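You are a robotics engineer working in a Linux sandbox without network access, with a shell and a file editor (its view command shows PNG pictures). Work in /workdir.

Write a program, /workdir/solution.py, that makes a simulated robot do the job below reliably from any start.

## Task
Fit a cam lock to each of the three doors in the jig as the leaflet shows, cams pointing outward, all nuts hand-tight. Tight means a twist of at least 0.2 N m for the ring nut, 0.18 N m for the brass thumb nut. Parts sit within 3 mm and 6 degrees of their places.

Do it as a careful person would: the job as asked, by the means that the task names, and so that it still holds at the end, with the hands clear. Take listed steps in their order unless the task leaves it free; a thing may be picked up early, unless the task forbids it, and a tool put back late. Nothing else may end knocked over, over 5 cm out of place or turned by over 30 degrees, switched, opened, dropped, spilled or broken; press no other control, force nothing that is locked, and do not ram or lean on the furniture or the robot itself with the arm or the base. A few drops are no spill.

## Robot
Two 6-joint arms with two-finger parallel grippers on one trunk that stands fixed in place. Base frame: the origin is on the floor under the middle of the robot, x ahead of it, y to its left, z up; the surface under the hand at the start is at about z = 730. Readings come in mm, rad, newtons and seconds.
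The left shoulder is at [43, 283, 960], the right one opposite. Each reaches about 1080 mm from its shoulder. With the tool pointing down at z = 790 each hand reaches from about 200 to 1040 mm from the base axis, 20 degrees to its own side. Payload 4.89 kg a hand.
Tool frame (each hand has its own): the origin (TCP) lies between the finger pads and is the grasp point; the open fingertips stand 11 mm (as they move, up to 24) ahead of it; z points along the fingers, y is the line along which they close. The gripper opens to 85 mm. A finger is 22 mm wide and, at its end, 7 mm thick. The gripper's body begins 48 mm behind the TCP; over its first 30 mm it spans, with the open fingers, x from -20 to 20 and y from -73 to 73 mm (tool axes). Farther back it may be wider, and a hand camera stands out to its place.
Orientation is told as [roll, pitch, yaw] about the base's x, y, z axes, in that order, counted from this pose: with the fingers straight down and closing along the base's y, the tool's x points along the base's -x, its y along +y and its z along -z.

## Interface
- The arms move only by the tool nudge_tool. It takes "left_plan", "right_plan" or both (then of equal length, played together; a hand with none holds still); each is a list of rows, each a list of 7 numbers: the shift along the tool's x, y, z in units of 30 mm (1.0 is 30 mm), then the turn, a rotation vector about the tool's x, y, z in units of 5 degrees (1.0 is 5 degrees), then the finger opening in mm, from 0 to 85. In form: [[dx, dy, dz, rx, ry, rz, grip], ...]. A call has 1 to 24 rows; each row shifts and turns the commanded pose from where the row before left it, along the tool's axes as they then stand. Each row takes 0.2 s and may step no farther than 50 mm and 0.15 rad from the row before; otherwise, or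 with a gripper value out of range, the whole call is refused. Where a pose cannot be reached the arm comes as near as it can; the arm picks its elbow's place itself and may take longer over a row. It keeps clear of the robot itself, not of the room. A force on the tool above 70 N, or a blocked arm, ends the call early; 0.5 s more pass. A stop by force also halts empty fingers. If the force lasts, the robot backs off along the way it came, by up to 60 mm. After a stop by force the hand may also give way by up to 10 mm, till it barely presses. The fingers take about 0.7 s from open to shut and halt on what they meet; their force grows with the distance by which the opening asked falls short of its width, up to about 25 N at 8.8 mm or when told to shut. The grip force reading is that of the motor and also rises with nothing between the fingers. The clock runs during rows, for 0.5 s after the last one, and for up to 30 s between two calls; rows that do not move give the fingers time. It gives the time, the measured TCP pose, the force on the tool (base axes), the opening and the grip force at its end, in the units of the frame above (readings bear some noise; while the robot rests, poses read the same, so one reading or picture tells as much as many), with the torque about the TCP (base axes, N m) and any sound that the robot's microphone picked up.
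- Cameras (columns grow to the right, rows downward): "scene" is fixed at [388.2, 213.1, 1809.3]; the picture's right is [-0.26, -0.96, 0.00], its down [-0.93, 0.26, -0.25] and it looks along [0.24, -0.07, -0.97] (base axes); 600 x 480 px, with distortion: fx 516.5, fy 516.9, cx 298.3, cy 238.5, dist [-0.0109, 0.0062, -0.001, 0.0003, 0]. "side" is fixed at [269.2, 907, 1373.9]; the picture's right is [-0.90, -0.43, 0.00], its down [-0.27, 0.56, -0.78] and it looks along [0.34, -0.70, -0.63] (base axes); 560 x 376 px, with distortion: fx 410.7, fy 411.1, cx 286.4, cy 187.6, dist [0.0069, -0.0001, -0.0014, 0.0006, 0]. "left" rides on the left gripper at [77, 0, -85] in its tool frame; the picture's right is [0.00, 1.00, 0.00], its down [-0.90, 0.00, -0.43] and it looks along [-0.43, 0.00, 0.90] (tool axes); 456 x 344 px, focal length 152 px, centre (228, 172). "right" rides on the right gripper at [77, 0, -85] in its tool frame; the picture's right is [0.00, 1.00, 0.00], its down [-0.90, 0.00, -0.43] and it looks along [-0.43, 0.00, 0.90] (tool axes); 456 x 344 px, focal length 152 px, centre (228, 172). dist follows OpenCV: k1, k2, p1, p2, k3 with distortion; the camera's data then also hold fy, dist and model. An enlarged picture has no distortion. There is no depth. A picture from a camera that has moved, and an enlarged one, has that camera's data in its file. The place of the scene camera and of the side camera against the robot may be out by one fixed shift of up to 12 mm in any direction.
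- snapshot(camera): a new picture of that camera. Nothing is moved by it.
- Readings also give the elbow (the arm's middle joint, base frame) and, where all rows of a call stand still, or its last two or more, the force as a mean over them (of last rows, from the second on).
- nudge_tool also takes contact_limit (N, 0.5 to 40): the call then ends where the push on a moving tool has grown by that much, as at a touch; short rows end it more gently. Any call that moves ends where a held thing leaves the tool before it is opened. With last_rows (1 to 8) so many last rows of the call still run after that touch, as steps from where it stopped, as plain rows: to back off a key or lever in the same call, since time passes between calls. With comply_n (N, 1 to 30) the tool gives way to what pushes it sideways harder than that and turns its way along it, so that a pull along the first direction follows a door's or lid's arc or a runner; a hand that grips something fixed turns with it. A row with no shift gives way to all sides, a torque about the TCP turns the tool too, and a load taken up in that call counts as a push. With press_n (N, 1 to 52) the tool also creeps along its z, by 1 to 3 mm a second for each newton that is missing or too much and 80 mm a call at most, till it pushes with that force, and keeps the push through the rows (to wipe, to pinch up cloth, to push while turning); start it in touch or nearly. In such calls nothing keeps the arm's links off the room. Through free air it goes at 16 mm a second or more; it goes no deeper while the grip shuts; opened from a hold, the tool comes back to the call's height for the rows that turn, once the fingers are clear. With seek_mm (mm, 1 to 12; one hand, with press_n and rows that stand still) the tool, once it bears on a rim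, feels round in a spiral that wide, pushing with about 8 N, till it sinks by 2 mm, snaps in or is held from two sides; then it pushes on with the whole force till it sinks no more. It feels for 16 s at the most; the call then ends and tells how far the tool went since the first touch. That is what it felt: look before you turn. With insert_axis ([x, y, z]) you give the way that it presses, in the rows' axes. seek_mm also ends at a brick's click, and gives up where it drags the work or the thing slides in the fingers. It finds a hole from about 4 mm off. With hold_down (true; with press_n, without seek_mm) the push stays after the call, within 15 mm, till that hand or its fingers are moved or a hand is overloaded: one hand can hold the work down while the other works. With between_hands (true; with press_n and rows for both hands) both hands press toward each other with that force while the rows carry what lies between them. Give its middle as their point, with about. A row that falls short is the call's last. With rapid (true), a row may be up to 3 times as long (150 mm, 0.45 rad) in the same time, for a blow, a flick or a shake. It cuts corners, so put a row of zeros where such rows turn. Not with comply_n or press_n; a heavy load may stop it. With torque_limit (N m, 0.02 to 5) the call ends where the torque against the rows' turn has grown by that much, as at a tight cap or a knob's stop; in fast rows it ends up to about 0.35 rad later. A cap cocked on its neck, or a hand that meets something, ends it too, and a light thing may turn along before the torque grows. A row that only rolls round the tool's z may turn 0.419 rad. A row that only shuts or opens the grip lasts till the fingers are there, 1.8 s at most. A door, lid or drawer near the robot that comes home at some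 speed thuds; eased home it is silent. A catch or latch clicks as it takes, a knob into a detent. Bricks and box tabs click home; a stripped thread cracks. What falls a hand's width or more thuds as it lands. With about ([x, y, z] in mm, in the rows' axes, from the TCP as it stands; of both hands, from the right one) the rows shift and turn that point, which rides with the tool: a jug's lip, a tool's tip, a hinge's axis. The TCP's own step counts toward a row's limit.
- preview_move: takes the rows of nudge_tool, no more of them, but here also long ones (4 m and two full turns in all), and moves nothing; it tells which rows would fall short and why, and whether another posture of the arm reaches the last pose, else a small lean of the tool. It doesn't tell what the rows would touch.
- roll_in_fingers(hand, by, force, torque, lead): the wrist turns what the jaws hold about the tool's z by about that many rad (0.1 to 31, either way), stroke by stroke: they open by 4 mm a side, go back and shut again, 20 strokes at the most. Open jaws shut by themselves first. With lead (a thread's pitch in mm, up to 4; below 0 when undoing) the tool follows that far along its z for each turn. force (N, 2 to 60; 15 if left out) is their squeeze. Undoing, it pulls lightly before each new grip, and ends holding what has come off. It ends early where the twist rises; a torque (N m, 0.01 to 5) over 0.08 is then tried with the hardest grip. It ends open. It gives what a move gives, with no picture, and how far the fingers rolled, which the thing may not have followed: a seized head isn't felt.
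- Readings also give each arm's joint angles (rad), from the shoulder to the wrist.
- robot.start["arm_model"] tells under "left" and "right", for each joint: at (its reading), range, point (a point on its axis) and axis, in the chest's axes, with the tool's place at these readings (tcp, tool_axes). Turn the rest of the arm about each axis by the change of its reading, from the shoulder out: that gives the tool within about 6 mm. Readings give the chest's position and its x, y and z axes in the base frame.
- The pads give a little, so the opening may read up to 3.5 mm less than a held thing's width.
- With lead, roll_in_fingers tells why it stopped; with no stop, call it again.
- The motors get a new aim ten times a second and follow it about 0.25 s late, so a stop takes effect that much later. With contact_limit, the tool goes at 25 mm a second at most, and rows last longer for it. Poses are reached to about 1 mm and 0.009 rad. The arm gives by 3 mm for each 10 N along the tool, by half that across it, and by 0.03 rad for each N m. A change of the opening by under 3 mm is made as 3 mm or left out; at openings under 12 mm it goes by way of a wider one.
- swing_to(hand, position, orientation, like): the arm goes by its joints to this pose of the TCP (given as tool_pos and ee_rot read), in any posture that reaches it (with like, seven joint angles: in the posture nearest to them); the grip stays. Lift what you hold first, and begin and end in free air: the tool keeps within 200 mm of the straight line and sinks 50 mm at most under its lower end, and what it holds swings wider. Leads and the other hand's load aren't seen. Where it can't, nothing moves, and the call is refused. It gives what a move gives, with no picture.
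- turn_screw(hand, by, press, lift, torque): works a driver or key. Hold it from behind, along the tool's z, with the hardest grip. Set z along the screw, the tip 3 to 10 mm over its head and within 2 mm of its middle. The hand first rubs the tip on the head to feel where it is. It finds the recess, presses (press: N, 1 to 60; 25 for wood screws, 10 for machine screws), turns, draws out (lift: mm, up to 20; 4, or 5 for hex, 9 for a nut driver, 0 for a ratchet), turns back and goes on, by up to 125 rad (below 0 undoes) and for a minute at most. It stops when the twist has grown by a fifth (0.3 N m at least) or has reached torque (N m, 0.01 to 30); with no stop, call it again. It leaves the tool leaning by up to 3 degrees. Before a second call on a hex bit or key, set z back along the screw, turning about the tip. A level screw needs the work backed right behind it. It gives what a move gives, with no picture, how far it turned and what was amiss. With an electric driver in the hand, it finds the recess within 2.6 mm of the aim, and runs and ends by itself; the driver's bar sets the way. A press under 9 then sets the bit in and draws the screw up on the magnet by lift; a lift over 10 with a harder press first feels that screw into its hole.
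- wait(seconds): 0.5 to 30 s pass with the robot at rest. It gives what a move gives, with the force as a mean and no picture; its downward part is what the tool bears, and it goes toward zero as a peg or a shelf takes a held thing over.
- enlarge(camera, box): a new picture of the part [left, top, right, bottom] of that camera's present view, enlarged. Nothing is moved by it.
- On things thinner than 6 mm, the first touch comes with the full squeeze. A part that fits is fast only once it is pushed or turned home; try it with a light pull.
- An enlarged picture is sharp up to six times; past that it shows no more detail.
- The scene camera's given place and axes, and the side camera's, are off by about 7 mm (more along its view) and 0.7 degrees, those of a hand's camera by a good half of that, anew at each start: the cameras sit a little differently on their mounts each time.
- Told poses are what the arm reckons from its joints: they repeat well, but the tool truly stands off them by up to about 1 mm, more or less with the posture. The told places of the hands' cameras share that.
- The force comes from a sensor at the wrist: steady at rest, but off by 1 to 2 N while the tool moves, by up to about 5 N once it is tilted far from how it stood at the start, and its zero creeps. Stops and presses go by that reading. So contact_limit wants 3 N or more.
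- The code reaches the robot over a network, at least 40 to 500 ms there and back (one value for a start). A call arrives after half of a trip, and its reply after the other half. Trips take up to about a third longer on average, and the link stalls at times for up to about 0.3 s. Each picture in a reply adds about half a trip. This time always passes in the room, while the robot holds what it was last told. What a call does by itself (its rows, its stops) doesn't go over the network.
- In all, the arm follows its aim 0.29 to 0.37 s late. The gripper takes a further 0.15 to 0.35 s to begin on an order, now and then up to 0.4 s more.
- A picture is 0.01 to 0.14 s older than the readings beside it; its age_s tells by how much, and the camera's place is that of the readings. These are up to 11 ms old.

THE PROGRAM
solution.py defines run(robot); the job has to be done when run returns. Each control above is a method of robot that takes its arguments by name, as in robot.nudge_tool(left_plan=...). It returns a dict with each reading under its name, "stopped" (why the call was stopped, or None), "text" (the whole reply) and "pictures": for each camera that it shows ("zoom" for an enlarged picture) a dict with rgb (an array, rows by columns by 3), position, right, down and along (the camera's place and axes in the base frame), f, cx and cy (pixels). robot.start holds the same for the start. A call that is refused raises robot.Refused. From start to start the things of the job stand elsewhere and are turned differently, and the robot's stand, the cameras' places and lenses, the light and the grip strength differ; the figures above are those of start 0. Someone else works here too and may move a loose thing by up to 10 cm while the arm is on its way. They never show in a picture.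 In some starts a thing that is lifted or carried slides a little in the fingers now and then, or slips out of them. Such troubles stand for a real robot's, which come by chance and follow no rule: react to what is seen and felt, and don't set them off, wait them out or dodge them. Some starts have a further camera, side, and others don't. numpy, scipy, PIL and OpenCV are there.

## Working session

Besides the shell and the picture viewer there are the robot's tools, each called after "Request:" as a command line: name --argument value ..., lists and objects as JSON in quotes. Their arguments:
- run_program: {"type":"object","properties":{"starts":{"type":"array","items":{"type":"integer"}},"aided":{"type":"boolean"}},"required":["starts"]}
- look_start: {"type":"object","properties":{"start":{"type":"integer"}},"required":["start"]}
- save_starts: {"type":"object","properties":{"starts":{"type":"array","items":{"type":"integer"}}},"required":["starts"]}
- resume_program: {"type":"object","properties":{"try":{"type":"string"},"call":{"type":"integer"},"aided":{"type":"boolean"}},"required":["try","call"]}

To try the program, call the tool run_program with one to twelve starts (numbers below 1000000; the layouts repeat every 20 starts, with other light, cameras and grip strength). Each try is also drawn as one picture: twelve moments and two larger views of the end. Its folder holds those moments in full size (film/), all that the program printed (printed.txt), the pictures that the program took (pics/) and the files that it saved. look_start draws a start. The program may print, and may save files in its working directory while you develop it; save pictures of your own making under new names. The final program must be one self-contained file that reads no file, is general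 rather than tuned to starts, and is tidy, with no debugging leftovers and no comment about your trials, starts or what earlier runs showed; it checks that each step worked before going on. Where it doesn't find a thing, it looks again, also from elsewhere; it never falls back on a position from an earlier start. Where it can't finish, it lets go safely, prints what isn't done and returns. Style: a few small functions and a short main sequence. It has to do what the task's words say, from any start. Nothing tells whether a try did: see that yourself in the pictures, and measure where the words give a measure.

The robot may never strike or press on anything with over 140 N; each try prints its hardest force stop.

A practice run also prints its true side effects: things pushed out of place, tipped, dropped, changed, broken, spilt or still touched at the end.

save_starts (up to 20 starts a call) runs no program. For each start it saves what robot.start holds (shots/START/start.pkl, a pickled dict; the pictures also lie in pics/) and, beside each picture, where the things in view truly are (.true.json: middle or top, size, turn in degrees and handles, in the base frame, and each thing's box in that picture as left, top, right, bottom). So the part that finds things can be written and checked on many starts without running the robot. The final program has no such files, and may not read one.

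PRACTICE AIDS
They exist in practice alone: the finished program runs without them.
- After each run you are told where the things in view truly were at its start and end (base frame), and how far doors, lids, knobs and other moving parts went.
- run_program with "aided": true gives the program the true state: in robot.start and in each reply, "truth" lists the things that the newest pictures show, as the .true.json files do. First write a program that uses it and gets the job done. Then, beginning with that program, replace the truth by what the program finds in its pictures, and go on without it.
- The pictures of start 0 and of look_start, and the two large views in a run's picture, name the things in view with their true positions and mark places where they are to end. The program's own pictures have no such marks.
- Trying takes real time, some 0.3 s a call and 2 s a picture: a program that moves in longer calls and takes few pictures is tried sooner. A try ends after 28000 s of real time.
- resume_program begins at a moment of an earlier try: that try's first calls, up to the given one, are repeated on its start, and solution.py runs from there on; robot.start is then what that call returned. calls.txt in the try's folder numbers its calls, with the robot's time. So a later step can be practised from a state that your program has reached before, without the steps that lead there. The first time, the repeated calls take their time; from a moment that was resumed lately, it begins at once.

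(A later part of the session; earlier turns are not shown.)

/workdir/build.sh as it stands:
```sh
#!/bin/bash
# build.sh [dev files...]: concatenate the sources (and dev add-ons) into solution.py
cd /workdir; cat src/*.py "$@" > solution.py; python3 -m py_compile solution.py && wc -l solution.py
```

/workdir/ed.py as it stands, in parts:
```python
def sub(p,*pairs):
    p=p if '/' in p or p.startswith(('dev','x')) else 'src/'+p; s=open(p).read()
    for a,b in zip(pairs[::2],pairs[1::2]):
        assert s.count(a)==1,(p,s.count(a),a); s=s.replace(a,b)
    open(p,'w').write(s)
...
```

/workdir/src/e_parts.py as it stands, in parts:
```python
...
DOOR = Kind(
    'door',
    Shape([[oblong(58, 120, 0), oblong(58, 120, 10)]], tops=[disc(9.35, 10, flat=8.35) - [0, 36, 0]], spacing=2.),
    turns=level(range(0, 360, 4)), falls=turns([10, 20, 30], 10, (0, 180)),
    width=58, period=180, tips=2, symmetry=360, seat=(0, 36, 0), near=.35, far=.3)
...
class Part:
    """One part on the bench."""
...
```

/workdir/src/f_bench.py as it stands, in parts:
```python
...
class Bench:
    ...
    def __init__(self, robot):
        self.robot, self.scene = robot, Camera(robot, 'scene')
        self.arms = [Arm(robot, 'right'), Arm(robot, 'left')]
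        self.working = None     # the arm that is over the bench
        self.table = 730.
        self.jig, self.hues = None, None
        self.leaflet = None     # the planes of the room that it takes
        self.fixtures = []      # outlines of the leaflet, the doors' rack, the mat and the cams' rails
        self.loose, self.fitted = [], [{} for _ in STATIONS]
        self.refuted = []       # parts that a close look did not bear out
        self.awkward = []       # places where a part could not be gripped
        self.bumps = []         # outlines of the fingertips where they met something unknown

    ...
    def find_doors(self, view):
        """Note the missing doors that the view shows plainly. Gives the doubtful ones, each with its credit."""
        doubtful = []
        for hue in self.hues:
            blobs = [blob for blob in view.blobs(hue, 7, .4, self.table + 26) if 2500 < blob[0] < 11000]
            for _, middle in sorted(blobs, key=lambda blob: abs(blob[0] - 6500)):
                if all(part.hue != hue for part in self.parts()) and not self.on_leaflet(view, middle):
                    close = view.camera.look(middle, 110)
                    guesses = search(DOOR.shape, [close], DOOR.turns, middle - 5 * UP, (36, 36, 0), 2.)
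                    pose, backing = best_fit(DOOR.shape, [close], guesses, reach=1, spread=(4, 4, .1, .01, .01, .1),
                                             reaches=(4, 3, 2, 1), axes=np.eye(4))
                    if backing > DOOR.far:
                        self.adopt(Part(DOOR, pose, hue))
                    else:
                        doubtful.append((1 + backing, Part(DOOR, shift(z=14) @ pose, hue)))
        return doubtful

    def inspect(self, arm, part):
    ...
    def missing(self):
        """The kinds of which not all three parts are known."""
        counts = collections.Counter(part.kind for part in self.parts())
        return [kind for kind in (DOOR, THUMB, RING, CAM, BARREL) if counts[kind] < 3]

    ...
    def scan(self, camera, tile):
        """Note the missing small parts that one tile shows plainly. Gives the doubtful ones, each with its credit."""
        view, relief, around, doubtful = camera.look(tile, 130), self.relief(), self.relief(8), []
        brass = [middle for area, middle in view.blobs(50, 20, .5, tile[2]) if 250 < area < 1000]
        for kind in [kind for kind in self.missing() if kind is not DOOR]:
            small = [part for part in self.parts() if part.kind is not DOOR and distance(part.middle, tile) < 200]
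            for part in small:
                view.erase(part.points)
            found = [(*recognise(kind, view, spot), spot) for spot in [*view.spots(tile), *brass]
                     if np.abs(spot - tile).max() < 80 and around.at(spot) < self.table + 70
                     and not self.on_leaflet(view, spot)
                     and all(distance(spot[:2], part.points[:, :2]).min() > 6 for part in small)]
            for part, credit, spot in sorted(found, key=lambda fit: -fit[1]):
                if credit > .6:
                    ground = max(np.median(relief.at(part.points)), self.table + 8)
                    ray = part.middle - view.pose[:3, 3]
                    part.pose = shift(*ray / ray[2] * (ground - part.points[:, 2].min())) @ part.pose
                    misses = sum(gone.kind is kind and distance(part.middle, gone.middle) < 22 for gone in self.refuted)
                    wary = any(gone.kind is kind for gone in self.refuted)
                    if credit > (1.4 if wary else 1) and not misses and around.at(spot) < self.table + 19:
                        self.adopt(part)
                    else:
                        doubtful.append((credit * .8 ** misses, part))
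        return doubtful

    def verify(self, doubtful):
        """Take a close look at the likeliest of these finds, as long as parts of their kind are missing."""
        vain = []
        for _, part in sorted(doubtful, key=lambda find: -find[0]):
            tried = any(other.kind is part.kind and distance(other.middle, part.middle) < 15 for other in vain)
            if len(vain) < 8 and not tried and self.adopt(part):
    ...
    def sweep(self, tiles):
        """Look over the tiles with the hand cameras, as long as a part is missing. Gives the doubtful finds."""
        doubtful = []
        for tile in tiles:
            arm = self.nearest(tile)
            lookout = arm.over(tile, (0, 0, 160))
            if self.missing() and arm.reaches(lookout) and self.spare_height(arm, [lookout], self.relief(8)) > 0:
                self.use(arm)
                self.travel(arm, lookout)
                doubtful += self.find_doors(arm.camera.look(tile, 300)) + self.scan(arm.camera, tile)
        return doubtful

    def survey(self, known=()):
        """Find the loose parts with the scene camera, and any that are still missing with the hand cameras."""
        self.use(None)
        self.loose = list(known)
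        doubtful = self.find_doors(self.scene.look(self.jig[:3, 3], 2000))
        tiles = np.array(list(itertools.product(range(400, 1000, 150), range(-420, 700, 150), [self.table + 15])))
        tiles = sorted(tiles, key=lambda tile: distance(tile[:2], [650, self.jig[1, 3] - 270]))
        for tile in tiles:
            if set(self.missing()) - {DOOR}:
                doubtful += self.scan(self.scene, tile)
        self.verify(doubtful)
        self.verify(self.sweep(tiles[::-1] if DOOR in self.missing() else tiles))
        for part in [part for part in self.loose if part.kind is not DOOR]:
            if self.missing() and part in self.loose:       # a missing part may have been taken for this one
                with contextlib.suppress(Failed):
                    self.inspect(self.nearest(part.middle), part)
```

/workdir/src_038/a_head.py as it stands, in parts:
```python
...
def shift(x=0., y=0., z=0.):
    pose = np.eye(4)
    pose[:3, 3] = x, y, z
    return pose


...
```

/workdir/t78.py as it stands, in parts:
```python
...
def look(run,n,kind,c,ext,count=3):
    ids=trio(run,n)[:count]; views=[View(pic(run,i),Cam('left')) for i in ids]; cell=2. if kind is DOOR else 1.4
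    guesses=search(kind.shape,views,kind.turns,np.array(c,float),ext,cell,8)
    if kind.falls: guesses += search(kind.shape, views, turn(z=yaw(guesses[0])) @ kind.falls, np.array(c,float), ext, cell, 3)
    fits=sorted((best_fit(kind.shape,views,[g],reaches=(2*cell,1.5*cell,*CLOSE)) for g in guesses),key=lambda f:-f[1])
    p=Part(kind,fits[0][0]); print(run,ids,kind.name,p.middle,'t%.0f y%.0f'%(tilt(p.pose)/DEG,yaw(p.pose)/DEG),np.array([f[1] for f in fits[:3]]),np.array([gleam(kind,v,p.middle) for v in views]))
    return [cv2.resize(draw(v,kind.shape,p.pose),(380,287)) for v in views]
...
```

```bash
cd /workdir; cat > e50.py <<'E'
from ed import *
sub('src/f_bench.py',
"""        self.refuted = []       # parts that a close look did not bear out
""",
"""        self.doubtful = []      # finds that need a close look, each with its credit
        self.refuted = []       # parts that a close look did not bear out
""",
'''        """Note the missing doors that the view shows plainly. Gives the doubtful ones, each with its credit."""
        doubtful = []
''','''        """Note the missing doors that the view shows, plainly or as doubtful finds."""
''',
"""                        doubtful.append((1 + backing, Part(DOOR, shift(z=14) @ pose, hue)))
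        return doubtful
""","""                        self.doubtful.append((1 + backing, Part(DOOR, shift(z=14) @ pose, hue)))
""",
'''        """Note the missing small parts that one tile shows plainly. Gives the doubtful ones, each with its credit."""
        view, relief, around, doubtful = camera.look(tile, 130), self.relief(), self.relief(8), []
''','''        """Note the missing small parts that one tile shows, plainly or as doubtful finds."""
        view, relief, around = camera.look(tile, 130), self.relief(), self.relief(8)
''',
"""                    wary = any(gone.kind is kind for gone in self.refuted)
""","""                    wary = (any(gone.kind is kind for gone in self.refuted)
                            or any(other.kind is kind and more > max(credit, 1.2) for more, other in self.doubtful))
""",
"""                        doubtful.append((credit * .8 ** misses, part))
        return doubtful

    def verify(self, doubtful):
        \"\"\"Take a close look at the likeliest of these finds, as long as parts of their kind are missing.\"\"\"
        vain = []
        for _, part in sorted(doubtful, key=lambda find: -find[0]):
""","""                        self.doubtful.append((credit * .8 ** misses, part))

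    def verify(self):
        \"\"\"Take a close look at the likeliest doubtful finds, as long as parts of their kind are missing.\"\"\"
        finds, self.doubtful, vain = self.doubtful, [], []
        for _, part in sorted(finds, key=lambda find: -find[0]):
""",
'''as long as a part is missing. Gives the doubtful finds."""
        doubtful = []
''','''as long as a part is missing."""
''',
"""                doubtful += self.find_doors(arm.camera.look(tile, 300)) + self.scan(arm.camera, tile)
        return doubtful
""","""                self.find_doors(arm.camera.look(tile, 300))
                self.scan(arm.camera, tile)
""",
"""        self.loose = list(known)
        doubtful = self.find_doors(""","""        self.loose, self.doubtful = list(known), []
        self.find_doors(""",
"""                doubtful += self.scan(self.scene, tile)
        self.verify(doubtful)
        self.verify(self.sweep(tiles[::-1] if DOOR in self.missing() else tiles))
""","""                self.scan(self.scene, tile)
        self.verify()
        self.sweep(tiles[::-1] if DOOR in self.missing() else tiles)
        self.verify()
""")
E
python3 e50.py; grep -n "doubtful" src/*.py; awk 'length>120' src/*.py; ./build.sh dev.py x11.py; cat ed.py
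```

```text
src/f_bench.py:47:        self.doubtful = []      # finds that need a close look, each with its credit
src/f_bench.py:249:        """Note the missing doors that the view shows, plainly or as doubtful finds."""
src/f_bench.py:261:                        self.doubtful.append((1 + backing, Part(DOOR, shift(z=14) @ pose, hue)))
src/f_bench.py:297:        """Note the missing small parts that one tile shows, plainly or as doubtful finds."""
src/f_bench.py:315:                            or any(other.kind is kind and more > max(credit, 1.2) for more, other in self.doubtful))
src/f_bench.py:319:                        self.doubtful.append((credit * .8 ** misses, part))
src/f_bench.py:322:        """Take a close look at the likeliest doubtful finds, as long as parts of their kind are missing."""
src/f_bench.py:323:        finds, self.doubtful, vain = self.doubtful, [], []
src/f_bench.py:347:        self.loose, self.doubtful = list(known), []
1763 solution.py
def sub(p,*pairs):
    p=p if '/' in p or p.startswith(('dev','x')) else 'src/'+p; s=open(p).read()
    for a,b in zip(pairs[::2],pairs[1::2]):
        assert s.count(a)==1,(p,s.count(a),a); s=s.replace(a,b)
    open(p,'w').write(s)
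def cut(p,a,b,new):
    p=p if '/' in p else 'src/'+p; s=open(p).read(); i=s.index(a); j=s.index(b,i) if b else len(s)
    open(p,'w').write(s[:i]+new+s[j:])
```

```bash
cd /workdir; sed -i 's/for kind,st in \[.*\]:/for kind,st in [(THUMB,1),(THUMB,2),(THUMB,0)]:/' x11.py; ./build.sh dev.py x11.py
```

```text
1763 solution.py
```

Request:
resume_program --try "041_start230" --call 363 --aided true

```text
start 230: the program ran to its end; ended at 866 s after 239 calls; force stops 0; side effects: none; picture: runs/044_start230/film.png
truly, at the start (base frame, mm): door jig middle [717.0, 60.0, 742.0], turned -90.0 degrees; lock barrel middle [754.0, -102.0, 751.0], turned -105.0 degrees; red pigeonhole door middle [738.0, 394.0, 752.0], turned -86.0 degrees; lock cam middle [746.0, -168.0, 749.0], turned -90.0 degrees; lock barrel middle [812.0, -199.0, 760.0], turned 82.0 degrees; yellow pigeonhole door middle [744.0, 306.0, 752.0], turned -86.0 degrees; lock cam middle [746.0, -230.0, 749.0], turned -90.0 degrees; lock barrel middle [834.0, -93.0, 739.0], turned 172.0 degrees; blue pigeonhole door middle [731.0, 482.0, 752.0], turned -86.0 degrees; lock cam middle [746.0, -292.0, 749.0], turned -90.0 degrees; ring nut middle [687.0, -149.0, 742.0], turned 35.0 degrees; brass thumb nut middle [603.0, -179.0, 744.0], turned 126.0 degrees; ring nut middle [687.0, -222.0, 742.0], turned -178.0 degrees; brass thumb nut middle [638.0, -238.0, 744.0], turned -49.0 degrees; ring nut middle [799.0, -335.0, 741.0], turned -7.0 degrees; brass thumb nut middle [650.0, -335.0, 741.0], turned 122.0 degrees
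truly, at the end (base frame, mm): door jig middle [717.0, 60.0, 742.0], turned -90.0 degrees; lock barrel middle [681.0, 60.0, 768.0], turned 90.0 degrees; red pigeonhole door middle [717.0, 160.0, 756.0], turned -90.0 degrees; lock cam middle [746.0, -168.0, 749.0], turned -90.0 degrees; lock barrel middle [681.0, 160.0, 768.0], turned 91.0 degrees; yellow pigeonhole door middle [717.0, 60.0, 756.0], turned -90.0 degrees; lock cam middle [746.0, -230.0, 749.0], turned -90.0 degrees; lock barrel middle [680.0, -40.0, 768.0], turned 90.0 degrees; blue pigeonhole door middle [716.0, -41.0, 756.0], turned -90.0 degrees; lock cam middle [746.0, -292.0, 749.0], turned -90.0 degrees; ring nut middle [687.0, -149.0, 742.0], turned 35.0 degrees; brass thumb nut middle [580.0, 160.0, 736.0], turned -95.0 degrees; ring nut middle [687.0, -222.0, 742.0], turned -178.0 degrees; brass thumb nut middle [638.0, -238.0, 744.0], turned -49.0 degrees; ring nut middle [799.0, -335.0, 741.0], turned -7.0 degrees; brass thumb nut middle [650.0, -335.0, 741.0], turned 122.0 degrees
```

```bash
cd /workdir; grep -v "  > " runs/044_start230/out.txt | cut -c1-200 | tail -70
```

```text
371 586 survey 9 missing [] bad []
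371 586 ===== leave thumb nut 1
377 600 locate thumb nut [ 603.5 -178.9  744.1] t0.5 y-1.1 | true d[-0.5 -0.1 -0.1] y126.0 t0 [0.63]
377 600 plan right open 38 lean 0 slant 1 roll 12 tip [0.  0.  2.5]
385 614 picked [ 603.7 -178.7  764.7] F[0.2 0.5 0.4] T[-0.06  0.01  0.01] w26.1/31
429 654 locate thumb nut [754.9  58.6 766.5] t0.1 y-2.0 | true d[ 0.1  0.4 -0.5] y87.0 t0 [0.61]
430 654 survey 9 missing [] bad []
436 660 locate thumb nut [754.9  58.7 766.5] t0.5 y-1.7 | true d[ 0.1  0.3 -0.5] y87.0 t0 [0.65]
436 660 plan left open 38 lean 0 slant 0 roll -16 tip [0.  0.  2.5]
440 668 picked [755.4  58.5 787.7] F[0.8 0.3 1.2] T[-0.05  0.11  0.  ] w26.4/31
440 668 picked at [754.87  58.68 766.54] left at [754.79  59.58 761.74]
442 670 hold [ 0.22 -0.16  0.44] [-0.   0.2  0. ] [0.63, 0.69] w 26.4
442 670 PRINT fetched at attempt 1
446 680 put down thumb nut [580.6  59.9 736.1] t0.3 y-0.2 | true d[ 0.4  0.1 -0.1] y88.0 t0
446 680 ===== leave thumb nut 2
452 686 locate thumb nut [581.2  59.7 736.4] t0.5 y-4.3 | true d[-0.2  0.3 -0.4] y88.0 t0 [0.71]
452 686 plan left open 38 lean 0 slant 1 roll -18 tip [0.  0.  2.5]
457 696 picked [581.2  59.5 756.9] F[1.2 0.1 1.1] T[-0.04  0.15  0.02] w26.4/31
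501 733 locate thumb nut [732.2 -51.2 766.1] t0.3 y-1.4 | true d[-0.2  0.2 -0.1] y156.0 t0 [0.62]
502 733 survey 9 missing [] bad []
508 739 locate thumb nut [732.1 -51.2 766.3] t0.2 y-3.0 | true d[-0.1  0.2 -0.3] y156.0 t0 [0.63]
508 739 plan right open 38 lean 0 slant 0 roll 22 tip [0.  0.  2.5]
516 753 picked [731.9 -50.9 787.5] F[ 0.1  1.2 -0.2] T[-0.14  0.   -0.01] w24.4/31
516 753 picked at [732.08 -51.18 766.26] left at [731.57 -51.57 762.  ]
518 755 hold [-0.06 -0.21  0.03] [-0.    0.14  0.  ] [0.6, 0.6] w 24.4
518 755 PRINT fetched at attempt 1
522 764 put down thumb nut [579.5 -60.6 736.1] t0.1 y-0.1 | true d[-0.5 -0.4 -0.1] y158.0 t0
522 764 ===== leave thumb nut 0
528 771 locate thumb nut [579.5 -60.5 736.2] t0.3 y-0.4 | true d[-0.5 -0.5 -0.2] y158.0 t0 [0.63]
528 771 plan right open 38 lean 0 slant 0 roll -22 tip [0.  0.  2.5]
535 784 picked [579.5 -61.  756.5] F[ 0.   0.6 -0.1] T[-0.11 -0.03  0.  ] w24.4/31
580 830 locate thumb nut [735.5 151.5 766.5] t0.1 y-0.1 | true d[ 0.5  0.5 -0.5] y-95.0 t0 [0.69]
581 830 survey 9 missing [] bad []
587 836 locate thumb nut [735.6 151.5 766.5] t0.1 y-0.1 | true d[ 0.4  0.5 -0.5] y-95.0 t0 [0.7]
587 836 plan left open 38 lean 0 slant 0 roll -11 tip [0.  0.  2.5]
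595 850 picked [735.5 151.3 787.7] F[0.2 0.1 0.6] T[-0.01  0.02  0.01] w26.4/31
595 850 picked at [735.57 151.56 766.54] left at [736.12 152.04 761.8 ]
597 852 hold [ 0.11 -0.22  0.21] [-0.    0.16  0.  ] [0.68, 0.69] w 26.4
597 852 PRINT fetched at attempt 1
601 862 put down thumb nut [580.  159.8 736.1] t0.1 y-0.1 | true d[-0.   0.2 -0.1] y-95.0 t0
```

```bash
cd /workdir; ./build.sh; awk 'length>120' solution.py; python3 -m pyflakes solution.py 2>/dev/null; grep -n "DEV\|pickle\|open(" solution.py; rm -rf src_045; cp -r src src_045; cp solution.py tmp/solution_045.py; md5sum solution.py; df -h /workdir | tail -1
```

```text
1651 solution.py
044f10f7aad34efe4b8185960e28c9dd  solution.py
/dev/vda        252G   24G   58G  29% /
```

Request:
run_program --starts '[236,237,238,239,240,241,242,243,244,245,246,247]'

```text
start 236: the program ran to its end; ended at 2742 s after 1432 calls; force stops 0; side effects: none; picture: runs/045_start236/film.png
truly, at the start (base frame, mm): door jig middle [561.0, 149.0, 742.0], turned -150.0 degrees; lock barrel middle [707.0, -68.0, 760.0], turned -90.0 degrees; red pigeonhole door middle [583.0, 484.0, 752.0], turned -96.0 degrees; lock cam middle [646.0, -68.0, 749.0], turned -90.0 degrees; lock barrel middle [615.0, 6.0, 739.0], turned -9.0 degrees; yellow pigeonhole door middle [574.0, 396.0, 752.0], turned -96.0 degrees; lock cam middle [646.0, -130.0, 749.0], turned -90.0 degrees; lock barrel middle [482.0, -266.0, 739.0], turned 172.0 degrees; blue pigeonhole door middle [592.0, 571.0, 752.0], turned -96.0 degrees; lock cam middle [646.0, -192.0, 749.0], turned -90.0 degrees; ring nut middle [577.0, -68.0, 742.0], turned -90.0 degrees; brass thumb nut middle [517.0, -57.0, 744.0], turned -156.0 degrees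; ring nut middle [577.0, -130.0, 742.0], turned -90.0 degrees; brass thumb nut middle [522.0, -130.0, 744.0], turned -90.0 degrees; ring nut middle [547.0, -183.0, 742.0], turned 24.0 degrees; brass thumb nut middle [741.0, -213.0, 738.0], turned -36.0 degrees
truly, at the end (base frame, mm): door jig middle [561.0, 149.0, 742.0], turned -150.0 degrees; lock barrel middle [630.0, 230.0, 768.0], turned 27.0 degrees; red pigeonhole door middle [648.0, 199.0, 756.0], turned -151.0 degrees; lock cam middle [624.0, 243.0, 775.0], turned -153.0 degrees; lock barrel middle [543.0, 181.0, 768.0], turned 29.0 degrees; yellow pigeonhole door middle [560.0, 150.0, 756.0], turned -151.0 degrees; lock cam middle [450.0, 143.0, 775.0], turned -153.0 degrees; lock barrel middle [457.0, 130.0, 768.0], turned -153.0 degrees; blue pigeonhole door middle [474.0, 100.0, 756.0], turned -151.0 degrees; lock cam middle [536.0, 193.0, 775.0], turned -151.0 degrees; ring nut middle [630.0, 230.0, 765.0], turned 9.0 degrees; brass thumb nut middle [543.0, 181.0, 785.0], turned -124.0 degrees; ring nut middle [543.0, 181.0, 765.0], turned -3.0 degrees; brass thumb nut middle [630.0, 230.0, 785.0], turned -12.0 degrees; ring nut middle [457.0, 130.0, 765.0], turned 116.0 degrees; brass thumb nut middle [457.0, 130.0, 785.0], turned -63.0 degrees
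Trying again: the lock barrel has slid in the fingers.
Trying again: the lock barrel has slid in the fingers.
Trying again: the left arm was stopped in row 5 (left hand): the held thing left the tool.
Trying again: the lock barrel is not where it was seen.
Trying again: the left arm was stopped in row 6 (left hand): the held thing left the tool.
Trying again: the right arm was stopped in row 7 (right hand): the held thing left the tool.
Trying again: the right arm was stopped in row 4 (right hand): the held thing left the tool.
Trying again: the thumb nut is not where it was seen.
Trying again: the right arm was stopped in row 3 (right hand): the held thing left the tool.
All three locks are fitted.

start 237: the program ran to its end; ended at 2132 s after 978 calls; force stops 0; side effects: none; picture: runs/045_start237/film.png
truly, at the start (base frame, mm): door jig middle [610.0, 166.0, 742.0], turned -2.0 degrees; lock barrel middle [722.0, 55.0, 738.0], turned 76.0 degrees; red pigeonhole door middle [638.0, 549.0, 752.0], turned -93.0 degrees; lock cam middle [696.0, -18.0, 749.0], turned -90.0 degrees; lock barrel middle [757.0, -80.0, 760.0], turned -90.0 degrees; yellow pigeonhole door middle [634.0, 462.0, 752.0], turned -93.0 degrees; lock cam middle [696.0, -80.0, 749.0], turned -90.0 degrees; lock barrel middle [766.0, -219.0, 739.0], turned 7.0 degrees; blue pigeonhole door middle [643.0, 637.0, 752.0], turned -93.0 degrees; lock cam middle [696.0, -142.0, 749.0], turned -90.0 degrees; ring nut middle [554.0, 52.0, 734.0], turned -178.0 degrees; brass thumb nut middle [556.0, -60.0, 744.0], turned -160.0 degrees; ring nut middle [627.0, -80.0, 742.0], turned -90.0 degrees; brass thumb nut middle [578.0, -111.0, 744.0], turned -69.0 degrees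; ring nut middle [774.0, -33.0, 742.0], turned 110.0 degrees; brass thumb nut middle [548.0, -171.0, 744.0], turned -3.0 degrees
truly, at the end (base frame, mm): door jig middle [610.0, 166.0, 742.0], turned -2.0 degrees; lock barrel middle [509.0, 133.0, 768.0], turned -3.0 degrees; red pigeonhole door middle [510.0, 169.0, 756.0], turned -2.0 degrees; lock cam middle [709.0, 113.0, 775.0], turned -2.0 degrees; lock barrel middle [709.0, 127.0, 768.0], turned -2.0 degrees; yellow pigeonhole door middle [610.0, 166.0, 756.0], turned -2.0 degrees; lock cam middle [608.0, 117.0, 775.0], turned -4.0 degrees; lock barrel middle [609.0, 131.0, 768.0], turned -3.0 degrees; blue pigeonhole door middle [710.0, 163.0, 756.0], turned -2.0 degrees; lock cam middle [508.0, 119.0, 775.0], turned -4.0 degrees; ring nut middle [709.0, 127.0, 765.0], turned -66.0 degrees; brass thumb nut middle [709.0, 127.0, 785.0], turned -94.0 degrees; ring nut middle [609.0, 131.0, 765.0], turned -66.0 degrees; brass thumb nut middle [609.0, 131.0, 785.0], turned -10.0 degrees; ring nut middle [509.0, 133.0, 765.0], turned 173.0 degrees; brass thumb nut middle [509.0, 133.0, 785.0], turned 51.0 degrees
Trying again: the lock barrel is no longer where it was.
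All three locks are fitted.

start 238: the program ran to its end; ended at 1766 s after 992 calls; force stops 0; side effects: none; picture: runs/045_start238/film.png
truly, at the start (base frame, mm): door jig middle [633.0, 163.0, 742.0], turned -9.0 degrees; lock barrel middle [757.0, -118.0, 760.0], turned -90.0 degrees; red pigeonhole door middle [667.0, 437.0, 752.0], turned -73.0 degrees; lock cam middle [696.0, -118.0, 749.0], turned -90.0 degrees; lock barrel middle [757.0, -180.0, 760.0], turned -90.0 degrees; yellow pigeonhole door middle [692.0, 353.0, 752.0], turned -73.0 degrees; lock cam middle [696.0, -180.0, 749.0], turned -90.0 degrees; lock barrel middle [823.0, -280.0, 738.0], turned 164.0 degrees; blue pigeonhole door middle [641.0, 521.0, 752.0], turned -73.0 degrees; lock cam middle [696.0, -242.0, 749.0], turned -90.0 degrees; ring nut middle [631.0, -60.0, 734.0], turned -27.0 degrees; brass thumb nut middle [689.0, -42.0, 736.0], turned 177.0 degrees; ring nut middle [627.0, -180.0, 742.0], turned -90.0 degrees; brass thumb nut middle [567.0, -166.0, 744.0], turned -171.0 degrees; ring nut middle [704.0, -286.0, 740.0], turned 177.0 degrees; brass thumb nut middle [617.0, -262.0, 744.0], turned -64.0 degrees
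truly, at the end (base frame, mm): door jig middle [633.0, 163.0, 742.0], turned -9.0 degrees; lock barrel middle [628.0, 128.0, 768.0], turned 169.0 degrees; red pigeonhole door middle [534.0, 179.0, 756.0], turned -10.0 degrees; lock cam middle [527.0, 130.0, 775.0], turned -10.0 degrees; lock barrel middle [727.0, 112.0, 768.0], turned -11.0 degrees; yellow pigeonhole door middle [633.0, 163.0, 756.0], turned -10.0 degrees; lock cam middle [625.0, 114.0, 775.0], turned -11.0 degrees; lock barrel middle [529.0, 144.0, 768.0], turned -10.0 degrees; blue pigeonhole door middle [732.0, 147.0, 756.0], turned -10.0 degrees; lock cam middle [724.0, 99.0, 775.0], turned -11.0 degrees; ring nut middle [628.0, 128.0, 765.0], turned 47.0 degrees; brass thumb nut middle [529.0, 144.0, 785.0], turned -156.0 degrees; ring nut middle [727.0, 112.0, 765.0], turned -12.0 degrees; brass thumb nut middle [727.0, 112.0, 785.0], turned -101.0 degrees; ring nut middle [529.0, 144.0, 765.0], turned 165.0 degrees; brass thumb nut middle [628.0, 128.0, 785.0], turned 2.0 degrees
Trying again: the lock barrel has slid in the fingers.
Trying again: the left arm was stopped in row 5 (left hand): the held thing left the tool.
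All three locks are fitted.

start 239: the program ran to its end; ended at 1768 s after 953 calls; force stops 0; side effects: none; picture: runs/045_start239/film.png
truly, at the start (base frame, mm): door jig middle [717.0, 160.0, 742.0], turned -90.0 degrees; lock barrel middle [811.0, -73.0, 760.0], turned -89.0 degrees; red pigeonhole door middle [701.0, 479.0, 752.0], turned -87.0 degrees; lock cam middle [750.0, -74.0, 749.0], turned -89.0 degrees; lock barrel middle [725.0, -6.0, 748.0], turned -61.0 degrees; yellow pigeonhole door middle [706.0, 391.0, 752.0], turned -87.0 degrees; lock cam middle [751.0, -136.0, 749.0], turned -89.0 degrees; lock barrel middle [774.0, -269.0, 738.0], turned 106.0 degrees; blue pigeonhole door middle [696.0, 567.0, 752.0], turned -87.0 degrees; lock cam middle [752.0, -198.0, 749.0], turned -89.0 degrees; ring nut middle [681.0, -75.0, 742.0], turned -89.0 degrees; brass thumb nut middle [610.0, -58.0, 744.0], turned 104.0 degrees; ring nut middle [682.0, -137.0, 742.0], turned -89.0 degrees; brass thumb nut middle [627.0, -138.0, 744.0], turned -89.0 degrees; ring nut middle [804.0, -194.0, 742.0], turned 178.0 degrees; brass thumb nut middle [651.0, -194.0, 744.0], turned -115.0 degrees
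truly, at the end (base frame, mm): door jig middle [717.0, 160.0, 742.0], turned -90.0 degrees; lock barrel middle [681.0, 160.0, 768.0], turned -88.0 degrees; red pigeonhole door middle [717.0, 260.0, 756.0], turned -91.0 degrees; lock cam middle [668.0, 261.0, 775.0], turned -92.0 degrees; lock barrel middle [682.0, 260.0, 768.0], turned -91.0 degrees; yellow pigeonhole door middle [716.0, 160.0, 756.0], turned -91.0 degrees; lock cam middle [668.0, 60.0, 775.0], turned -91.0 degrees; lock barrel middle [681.0, 60.0, 768.0], turned 89.0 degrees; blue pigeonhole door middle [717.0, 60.0, 756.0], turned -91.0 degrees; lock cam middle [667.0, 160.0, 775.0], turned -89.0 degrees; ring nut middle [682.0, 260.0, 765.0], turned -49.0 degrees; brass thumb nut middle [682.0, 260.0, 785.0], turned -167.0 degrees; ring nut middle [681.0, 160.0, 765.0], turned -2.0 degrees; brass thumb nut middle [681.0, 160.0, 785.0], turned -22.0 degrees; ring nut middle [681.0, 60.0, 765.0], turned -141.0 degrees; brass thumb nut middle [681.0, 60.0, 785.0], turned -48.0 degrees
All three locks are fitted.

start 240: the program ran to its end; ended at 2078 s after 942 calls; force stops 0; side effects: none; picture: runs/045_start240/film.png
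truly, at the start (base frame, mm): door jig middle [613.0, 162.0, 742.0], turned 9.0 degrees; lock barrel middle [698.0, 67.0, 738.0], turned -79.0 degrees; red pigeonhole door middle [638.0, 522.0, 752.0], turned -103.0 degrees; lock cam middle [696.0, -18.0, 749.0], turned -90.0 degrees; lock barrel middle [760.0, 2.0, 760.0], turned 132.0 degrees; yellow pigeonhole door middle [618.0, 436.0, 752.0], turned -103.0 degrees; lock cam middle [696.0, -80.0, 749.0], turned -90.0 degrees; lock barrel middle [780.0, -84.0, 760.0], turned 34.0 degrees; blue pigeonhole door middle [657.0, 608.0, 752.0], turned -103.0 degrees; lock cam middle [696.0, -142.0, 749.0], turned -90.0 degrees; ring nut middle [568.0, -92.0, 742.0], turned -70.0 degrees; brass thumb nut middle [572.0, -18.0, 744.0], turned -90.0 degrees; ring nut middle [627.0, -80.0, 742.0], turned -90.0 degrees; brass thumb nut middle [564.0, 30.0, 738.0], turned 11.0 degrees; ring nut middle [627.0, -142.0, 742.0], turned -90.0 degrees; brass thumb nut middle [572.0, -142.0, 744.0], turned -90.0 degrees
truly, at the end (base frame, mm): door jig middle [613.0, 162.0, 742.0], turned 9.0 degrees; lock barrel middle [520.0, 111.0, 768.0], turned -173.0 degrees; red pigeonhole door middle [514.0, 147.0, 756.0], turned 8.0 degrees; lock cam middle [720.0, 129.0, 775.0], turned 8.0 degrees; lock barrel middle [717.0, 143.0, 768.0], turned -172.0 degrees; yellow pigeonhole door middle [613.0, 163.0, 756.0], turned 8.0 degrees; lock cam middle [621.0, 114.0, 775.0], turned 8.0 degrees; lock barrel middle [619.0, 127.0, 768.0], turned -172.0 degrees; blue pigeonhole door middle [712.0, 179.0, 756.0], turned 8.0 degrees; lock cam middle [522.0, 98.0, 775.0], turned 7.0 degrees; ring nut middle [717.0, 143.0, 765.0], turned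 6.0 degrees; brass thumb nut middle [619.0, 127.0, 785.0], turned -40.0 degrees; ring nut middle [619.0, 127.0, 765.0], turned -70.0 degrees; brass thumb nut middle [717.0, 143.0, 785.0], turned 139.0 degrees; ring nut middle [520.0, 111.0, 765.0], turned -11.0 degrees; brass thumb nut middle [520.0, 111.0, 785.0], turned -35.0 degrees
Trying again: the left arm was stopped in row 23 (left hand): the held thing left the tool.
Trying again: the ring nut is no longer where it was.
All three locks are fitted.

start 241: the program ran to its end; ended at 1833 s after 927 calls; force stops 0; side effects: none; picture: runs/045_start241/film.png
truly, at the start (base frame, mm): door jig middle [629.0, 195.0, 742.0], turned -178.0 degrees; lock barrel middle [757.0, -68.0, 760.0], turned -90.0 degrees; red pigeonhole door middle [646.0, 497.0, 752.0], turned -94.0 degrees; lock cam middle [696.0, -68.0, 749.0], turned -90.0 degrees; lock barrel middle [745.0, -122.0, 760.0], turned 95.0 degrees; yellow pigeonhole door middle [641.0, 409.0, 752.0], turned -94.0 degrees; lock cam middle [696.0, -130.0, 749.0], turned -90.0 degrees; lock barrel middle [817.0, -250.0, 739.0], turned -132.0 degrees; blue pigeonhole door middle [652.0, 585.0, 752.0], turned -94.0 degrees; lock cam middle [696.0, -192.0, 749.0], turned -90.0 degrees; ring nut middle [647.0, -24.0, 740.0], turned 6.0 degrees; brass thumb nut middle [704.0, -21.0, 738.0], turned -32.0 degrees; ring nut middle [627.0, -130.0, 742.0], turned -90.0 degrees; brass thumb nut middle [563.0, -154.0, 744.0], turned 88.0 degrees; ring nut middle [617.0, -234.0, 741.0], turned -58.0 degrees; brass thumb nut middle [534.0, -204.0, 740.0], turned 79.0 degrees
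truly, at the end (base frame, mm): door jig middle [629.0, 195.0, 742.0], turned -178.0 degrees; lock barrel middle [729.0, 233.0, 768.0], turned 0.0 degrees; red pigeonhole door middle [729.0, 197.0, 756.0], turned -179.0 degrees; lock cam middle [729.0, 247.0, 775.0], turned -180.0 degrees; lock barrel middle [629.0, 231.0, 768.0], turned -180.0 degrees; yellow pigeonhole door middle [629.0, 195.0, 756.0], turned -179.0 degrees; lock cam middle [629.0, 245.0, 775.0], turned 180.0 degrees; lock barrel middle [528.0, 228.0, 768.0], turned 1.0 degrees; blue pigeonhole door middle [529.0, 192.0, 756.0], turned -179.0 degrees; lock cam middle [528.0, 241.0, 775.0], turned -178.0 degrees; ring nut middle [629.0, 231.0, 765.0], turned 132.0 degrees; brass thumb nut middle [629.0, 231.0, 785.0], turned 91.0 degrees; ring nut middle [729.0, 233.0, 765.0], turned 13.0 degrees; brass thumb nut middle [729.0, 233.0, 785.0], turned 168.0 degrees; ring nut middle [528.0, 228.0, 765.0], turned 60.0 degrees; brass thumb nut middle [528.0, 228.0, 785.0], turned 91.0 degrees
All three locks are fitted.

start 242: the program ran to its end; ended at 2099 s after 1186 calls; force stops 0; side effects: none; picture: runs/045_start242/film.png
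truly, at the start (base frame, mm): door jig middle [667.0, 210.0, 742.0], turned -90.0 degrees; lock barrel middle [759.0, -35.0, 760.0], turned -141.0 degrees; red pigeonhole door middle [668.0, 541.0, 752.0], turned -78.0 degrees; lock cam middle [696.0, -18.0, 749.0], turned -90.0 degrees; lock barrel middle [757.0, -80.0, 760.0], turned -90.0 degrees; yellow pigeonhole door middle [687.0, 455.0, 752.0], turned -78.0 degrees; lock cam middle [696.0, -80.0, 749.0], turned -90.0 degrees; lock barrel middle [601.0, -221.0, 739.0], turned -6.0 degrees; blue pigeonhole door middle [649.0, 627.0, 752.0], turned -78.0 degrees; lock cam middle [696.0, -142.0, 749.0], turned -90.0 degrees; ring nut middle [722.0, 24.0, 741.0], turned 94.0 degrees; brass thumb nut middle [630.0, 5.0, 744.0], turned -52.0 degrees; ring nut middle [599.0, -126.0, 742.0], turned 47.0 degrees; brass thumb nut middle [572.0, -80.0, 744.0], turned -90.0 degrees; ring nut middle [779.0, -184.0, 740.0], turned -103.0 degrees; brass thumb nut middle [536.0, -172.0, 740.0], turned -153.0 degrees
truly, at the end (base frame, mm): door jig middle [667.0, 210.0, 742.0], turned -90.0 degrees; lock barrel middle [631.0, 311.0, 768.0], turned -91.0 degrees; red pigeonhole door middle [666.0, 310.0, 756.0], turned -91.0 degrees; lock cam middle [617.0, 311.0, 775.0], turned -92.0 degrees; lock barrel middle [632.0, 211.0, 768.0], turned -91.0 degrees; yellow pigeonhole door middle [667.0, 210.0, 756.0], turned -91.0 degrees; lock cam middle [618.0, 211.0, 775.0], turned -91.0 degrees; lock barrel middle [631.0, 110.0, 768.0], turned -91.0 degrees; blue pigeonhole door middle [666.0, 110.0, 756.0], turned -91.0 degrees; lock cam middle [617.0, 111.0, 775.0], turned -91.0 degrees; ring nut middle [631.0, 110.0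, 765.0], turned 115.0 degrees; brass thumb nut middle [631.0, 311.0, 785.0], turned -21.0 degrees; ring nut middle [631.0, 311.0, 765.0], turned 132.0 degrees; brass thumb nut middle [632.0, 211.0, 785.0], turned -5.0 degrees; ring nut middle [632.0, 211.0, 765.0], turned 55.0 degrees; brass thumb nut middle [631.0, 110.0, 785.0], turned -119.0 degrees
Trying again: the lock barrel does not go home.
Trying again: the left arm was stopped in row 6 (left hand): the held thing left the tool.
Trying again: the left arm was stopped in row 5 (left hand): the held thing left the tool.
Trying again: the ring nut has slid in the fingers.
Trying again: the thumb nut has slid in the fingers.
All three locks are fitted.

start 243: the program ran to its end; ended at 2537 s after 1282 calls; force stops 0; side effects: none; picture: runs/045_start243/film.png
truly, at the start (base frame, mm): door jig middle [667.0, 160.0, 742.0], turned -90.0 degrees; lock barrel middle [745.0, -66.0, 760.0], turned -89.0 degrees; red pigeonhole door middle [653.0, 494.0, 752.0], turned -98.0 degrees; lock cam middle [684.0, -67.0, 749.0], turned -89.0 degrees; lock barrel middle [662.0, -1.0, 751.0], turned 85.0 degrees; yellow pigeonhole door middle [640.0, 407.0, 752.0], turned -98.0 degrees; lock cam middle [685.0, -129.0, 749.0], turned -89.0 degrees; lock barrel middle [574.0, -266.0, 739.0], turned -176.0 degrees; blue pigeonhole door middle [665.0, 581.0, 752.0], turned -98.0 degrees; lock cam middle [687.0, -191.0, 749.0], turned -89.0 degrees; ring nut middle [615.0, -69.0, 742.0], turned -89.0 degrees; brass thumb nut middle [560.0, -70.0, 744.0], turned -89.0 degrees; ring nut middle [616.0, -131.0, 742.0], turned -89.0 degrees; brass thumb nut middle [561.0, -132.0, 744.0], turned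 -89.0 degrees; ring nut middle [767.0, -232.0, 740.0], turned -80.0 degrees; brass thumb nut middle [705.0, -237.0, 738.0], turned 120.0 degrees
truly, at the end (base frame, mm): door jig middle [667.0, 160.0, 742.0], turned -90.0 degrees; lock barrel middle [631.0, 260.0, 768.0], turned -91.0 degrees; red pigeonhole door middle [666.0, 260.0, 756.0], turned -91.0 degrees; lock cam middle [617.0, 260.0, 775.0], turned -91.0 degrees; lock barrel middle [632.0, 61.0, 768.0], turned 88.0 degrees; yellow pigeonhole door middle [666.0, 160.0, 756.0], turned -91.0 degrees; lock cam middle [617.0, 161.0, 775.0], turned -92.0 degrees; lock barrel middle [631.0, 161.0, 768.0], turned 89.0 degrees; blue pigeonhole door middle [667.0, 60.0, 756.0], turned -91.0 degrees; lock cam middle [618.0, 61.0, 775.0], turned -93.0 degrees; ring nut middle [631.0, 260.0, 765.0], turned 12.0 degrees; brass thumb nut middle [631.0, 260.0, 785.0], turned -19.0 degrees; ring nut middle [631.0, 161.0, 765.0], turned -20.0 degrees; brass thumb nut middle [631.0, 161.0, 785.0], turned -19.0 degrees; ring nut middle [632.0, 61.0, 765.0], turned -79.0 degrees; brass thumb nut middle [632.0, 61.0, 785.0], turned -91.0 degrees
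Trying again: the left arm was stopped in row 3 (left hand): the held thing left the tool.
Trying again: the right arm was stopped in row 5 (right hand): the held thing left the tool.
Trying again: the right arm was stopped in row 4 (right hand): the held thing left the tool.
Trying again: the left arm was stopped in row 8 (left hand): the held thing left the tool.
Trying again: the left arm was stopped in row 5 (left hand): the held thing left the tool.
Trying again: the left arm was stopped in row 4 (left hand): the held thing left the tool.
Trying again: the right arm was stopped in row 5 (right hand): the held thing left the tool.
All three locks are fitted.

start 244: the program ran to its end; ended at 1709 s after 886 calls; force stops 0; side effects: none; picture: runs/045_start244/film.png
truly, at the start (base frame, mm): door jig middle [667.0, 210.0, 742.0], turned -90.0 degrees; lock barrel middle [757.0, -18.0, 760.0], turned -90.0 degrees; red pigeonhole door middle [641.0, 547.0, 752.0], turned -103.0 degrees; lock cam middle [696.0, -18.0, 749.0], turned -90.0 degrees; lock barrel middle [757.0, -80.0, 760.0], turned -90.0 degrees; yellow pigeonhole door middle [621.0, 461.0, 752.0], turned -103.0 degrees; lock cam middle [696.0, -80.0, 749.0], turned -90.0 degrees; lock barrel middle [821.0, -163.0, 739.0], turned -87.0 degrees; blue pigeonhole door middle [660.0, 633.0, 752.0], turned -103.0 degrees; lock cam middle [696.0, -142.0, 749.0], turned -90.0 degrees; ring nut middle [555.0, 63.0, 734.0], turned -109.0 degrees; brass thumb nut middle [611.0, -13.0, 744.0], turned 177.0 degrees; ring nut middle [609.0, -91.0, 742.0], turned -88.0 degrees; brass thumb nut middle [563.0, -68.0, 744.0], turned 14.0 degrees; ring nut middle [588.0, -187.0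, 740.0], turned 105.0 degrees; brass thumb nut middle [572.0, -142.0, 744.0], turned -90.0 degrees
truly, at the end (base frame, mm): door jig middle [667.0, 210.0, 742.0], turned -90.0 degrees; lock barrel middle [630.0, 311.0, 768.0], turned -91.0 degrees; red pigeonhole door middle [666.0, 310.0, 756.0], turned -91.0 degrees; lock cam middle [616.0, 311.0, 775.0], turned -91.0 degrees; lock barrel middle [631.0, 210.0, 768.0], turned -90.0 degrees; yellow pigeonhole door middle [666.0, 210.0, 756.0], turned -91.0 degrees; lock cam middle [617.0, 210.0, 775.0], turned -90.0 degrees; lock barrel middle [631.0, 110.0, 768.0], turned -91.0 degrees; blue pigeonhole door middle [666.0, 110.0, 756.0], turned -91.0 degrees; lock cam middle [617.0, 111.0, 775.0], turned -91.0 degrees; ring nut middle [630.0, 311.0, 765.0], turned -50.0 degrees; brass thumb nut middle [630.0, 311.0, 785.0], turned -147.0 degrees; ring nut middle [631.0, 210.0, 765.0], turned -2.0 degrees; brass thumb nut middle [631.0, 210.0, 785.0], turned 88.0 degrees; ring nut middle [631.0, 110.0, 765.0], turned -124.0 degrees; brass thumb nut middle [631.0, 110.0, 785.0], turned -30.0 degrees
All three locks are fitted.

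start 245: the program ran to its end; ended at 1630 s after 884 calls; force stops 0; side effects: none; picture: runs/045_start245/film.png
truly, at the start (base frame, mm): door jig middle [631.0, 169.0, 742.0], turned 1.0 degrees; lock barrel middle [727.0, 46.0, 752.0], turned 162.0 degrees; red pigeonhole door middle [633.0, 540.0, 752.0], turned -96.0 degrees; lock cam middle [692.0, -31.0, 749.0], turned -93.0 degrees; lock barrel middle [755.0, -82.0, 760.0], turned 48.0 degrees; yellow pigeonhole door middle [625.0, 452.0, 752.0], turned -96.0 degrees; lock cam middle [689.0, -93.0, 749.0], turned -93.0 degrees; lock barrel middle [763.0, -167.0, 760.0], turned -175.0 degrees; blue pigeonhole door middle [642.0, 628.0, 752.0], turned -96.0 degrees; lock cam middle [686.0, -155.0, 749.0], turned -93.0 degrees; ring nut middle [623.0, -27.0, 742.0], turned -93.0 degrees; brass thumb nut middle [669.0, 37.0, 736.0], turned -147.0 degrees; ring nut middle [586.0, 34.0, 734.0], turned 62.0 degrees; brass thumb nut middle [630.0, -111.0, 744.0], turned -103.0 degrees; ring nut middle [536.0, -184.0, 741.0], turned -106.0 degrees; brass thumb nut middle [536.0, -132.0, 744.0], turned -62.0 degrees
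truly, at the end (base frame, mm): door jig middle [631.0, 169.0, 742.0], turned 1.0 degrees; lock barrel middle [732.0, 136.0, 768.0], turned 1.0 degrees; red pigeonhole door middle [531.0, 166.0, 756.0], turned 1.0 degrees; lock cam middle [732.0, 122.0, 775.0], turned 1.0 degrees; lock barrel middle [632.0, 133.0, 768.0], turned 179.0 degrees; yellow pigeonhole door middle [631.0, 169.0, 756.0], turned 0.0 degrees; lock cam middle [631.0, 119.0, 775.0], turned -1.0 degrees; lock barrel middle [532.0, 131.0, 768.0], turned -179.0 degrees; blue pigeonhole door middle [731.0, 171.0, 756.0], turned 0.0 degrees; lock cam middle [533.0, 117.0, 775.0], turned 1.0 degrees; ring nut middle [632.0, 133.0, 765.0], turned -62.0 degrees; brass thumb nut middle [732.0, 136.0, 785.0], turned -35.0 degrees; ring nut middle [732.0, 136.0, 765.0], turned 178.0 degrees; brass thumb nut middle [532.0, 131.0, 785.0], turned -36.0 degrees; ring nut middle [532.0, 131.0, 765.0], turned 57.0 degrees; brass thumb nut middle [632.0, 133.0, 785.0], turned -6.0 degrees
Trying again: the lock barrel is not where it was seen.
All three locks are fitted.

start 246: the program ran to its end; ended at 1801 s after 935 calls; force stops 0; side effects: none; picture: runs/045_start246/film.png
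truly, at the start (base frame, mm): door jig middle [565.0, 201.0, 742.0], turned 166.0 degrees; lock barrel middle [508.0, -62.0, 760.0], turned 113.0 degrees; red pigeonhole door middle [622.0, 498.0, 752.0], turned -81.0 degrees; lock cam middle [646.0, -68.0, 749.0], turned -90.0 degrees; lock barrel middle [528.0, 13.0, 739.0], turned 176.0 degrees; yellow pigeonhole door middle [636.0, 411.0, 752.0], turned -81.0 degrees; lock cam middle [646.0, -130.0, 749.0], turned -90.0 degrees; lock barrel middle [768.0, -178.0, 738.0], turned -5.0 degrees; blue pigeonhole door middle [607.0, 584.0, 752.0], turned -81.0 degrees; lock cam middle [646.0, -192.0, 749.0], turned -90.0 degrees; ring nut middle [577.0, -68.0, 742.0], turned -90.0 degrees; brass thumb nut middle [504.0, -14.0, 736.0], turned 52.0 degrees; ring nut middle [577.0, -130.0, 742.0], turned -90.0 degrees; brass thumb nut middle [520.0, -116.0, 744.0], turned 84.0 degrees; ring nut middle [675.0, -228.0, 742.0], turned -89.0 degrees; brass thumb nut middle [582.0, -236.0, 741.0], turned -103.0 degrees
truly, at the end (base frame, mm): door jig middle [565.0, 201.0, 742.0], turned 166.0 degrees; lock barrel middle [672.0, 212.0, 768.0], turned 165.0 degrees; red pigeonhole door middle [662.0, 177.0, 756.0], turned 165.0 degrees; lock cam middle [676.0, 225.0, 775.0], turned 165.0 degrees; lock barrel middle [575.0, 236.0, 768.0], turned 165.0 degrees; yellow pigeonhole door middle [565.0, 202.0, 756.0], turned 165.0 degrees; lock cam middle [579.0, 250.0, 775.0], turned 164.0 degrees; lock barrel middle [478.0, 261.0, 768.0], turned -15.0 degrees; blue pigeonhole door middle [468.0, 227.0, 756.0], turned 165.0 degrees; lock cam middle [482.0, 275.0, 775.0], turned 165.0 degrees; ring nut middle [672.0, 212.0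, 765.0], turned -63.0 degrees; brass thumb nut middle [672.0, 212.0, 785.0], turned 165.0 degrees; ring nut middle [575.0, 236.0, 765.0], turned 12.0 degrees; brass thumb nut middle [575.0, 236.0, 785.0], turned 168.0 degrees; ring nut middle [478.0, 261.0, 765.0], turned 58.0 degrees; brass thumb nut middle [478.0, 261.0, 785.0], turned 12.0 degrees
All three locks are fitted.

start 247: the program ran to its end; ended at 1846 s after 989 calls; force stops 0; side effects: none; picture: runs/045_start247/film.png
truly, at the start (base frame, mm): door jig middle [717.0, 210.0, 742.0], turned -90.0 degrees; lock barrel middle [617.0, -22.0, 760.0], turned 146.0 degrees; red pigeonhole door middle [672.0, 536.0, 752.0], turned -101.0 degrees; lock cam middle [746.0, -18.0, 749.0], turned -90.0 degrees; lock barrel middle [689.0, 45.0, 748.0], turned -166.0 degrees; yellow pigeonhole door middle [656.0, 450.0, 752.0], turned -101.0 degrees; lock cam middle [746.0, -80.0, 749.0], turned -90.0 degrees; lock barrel middle [868.0, -134.0, 739.0], turned 102.0 degrees; blue pigeonhole door middle [688.0, 623.0, 752.0], turned -101.0 degrees; lock cam middle [746.0, -142.0, 749.0], turned -90.0 degrees; ring nut middle [618.0, 28.0, 739.0], turned 87.0 degrees; brass thumb nut middle [690.0, -127.0, 744.0], turned -66.0 degrees; ring nut middle [613.0, -89.0, 742.0], turned -91.0 degrees; brass thumb nut middle [674.0, -32.0, 744.0], turned 41.0 degrees; ring nut middle [688.0, -175.0, 742.0], turned -171.0 degrees; brass thumb nut middle [586.0, -159.0, 741.0], turned -71.0 degrees
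truly, at the end (base frame, mm): door jig middle [717.0, 210.0, 742.0], turned -90.0 degrees; lock barrel middle [681.0, 311.0, 768.0], turned 90.0 degrees; red pigeonhole door middle [717.0, 310.0, 756.0], turned -91.0 degrees; lock cam middle [667.0, 311.0, 775.0], turned -91.0 degrees; lock barrel middle [682.0, 211.0, 768.0], turned -91.0 degrees; yellow pigeonhole door middle [717.0, 210.0, 756.0], turned -91.0 degrees; lock cam middle [668.0, 212.0, 775.0], turned -93.0 degrees; lock barrel middle [682.0, 111.0, 768.0], turned 89.0 degrees; blue pigeonhole door middle [717.0, 110.0, 756.0], turned -91.0 degrees; lock cam middle [668.0, 111.0, 775.0], turned -92.0 degrees; ring nut middle [681.0, 311.0, 765.0], turned 72.0 degrees; brass thumb nut middle [682.0, 211.0, 785.0], turned 15.0 degrees; ring nut middle [682.0, 211.0, 765.0], turned 13.0 degrees; brass thumb nut middle [681.0, 311.0, 785.0], turned 116.0 degrees; ring nut middle [682.0, 111.0, 765.0], turned -65.0 degrees; brass thumb nut middle [682.0, 111.0, 785.0], turned -47.0 degrees
Trying again: the lock barrel is not on its seat.
Trying again: the lock barrel is not on its seat.
Trying again: the lock barrel is not on its seat.
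All three locks are fitted.
```

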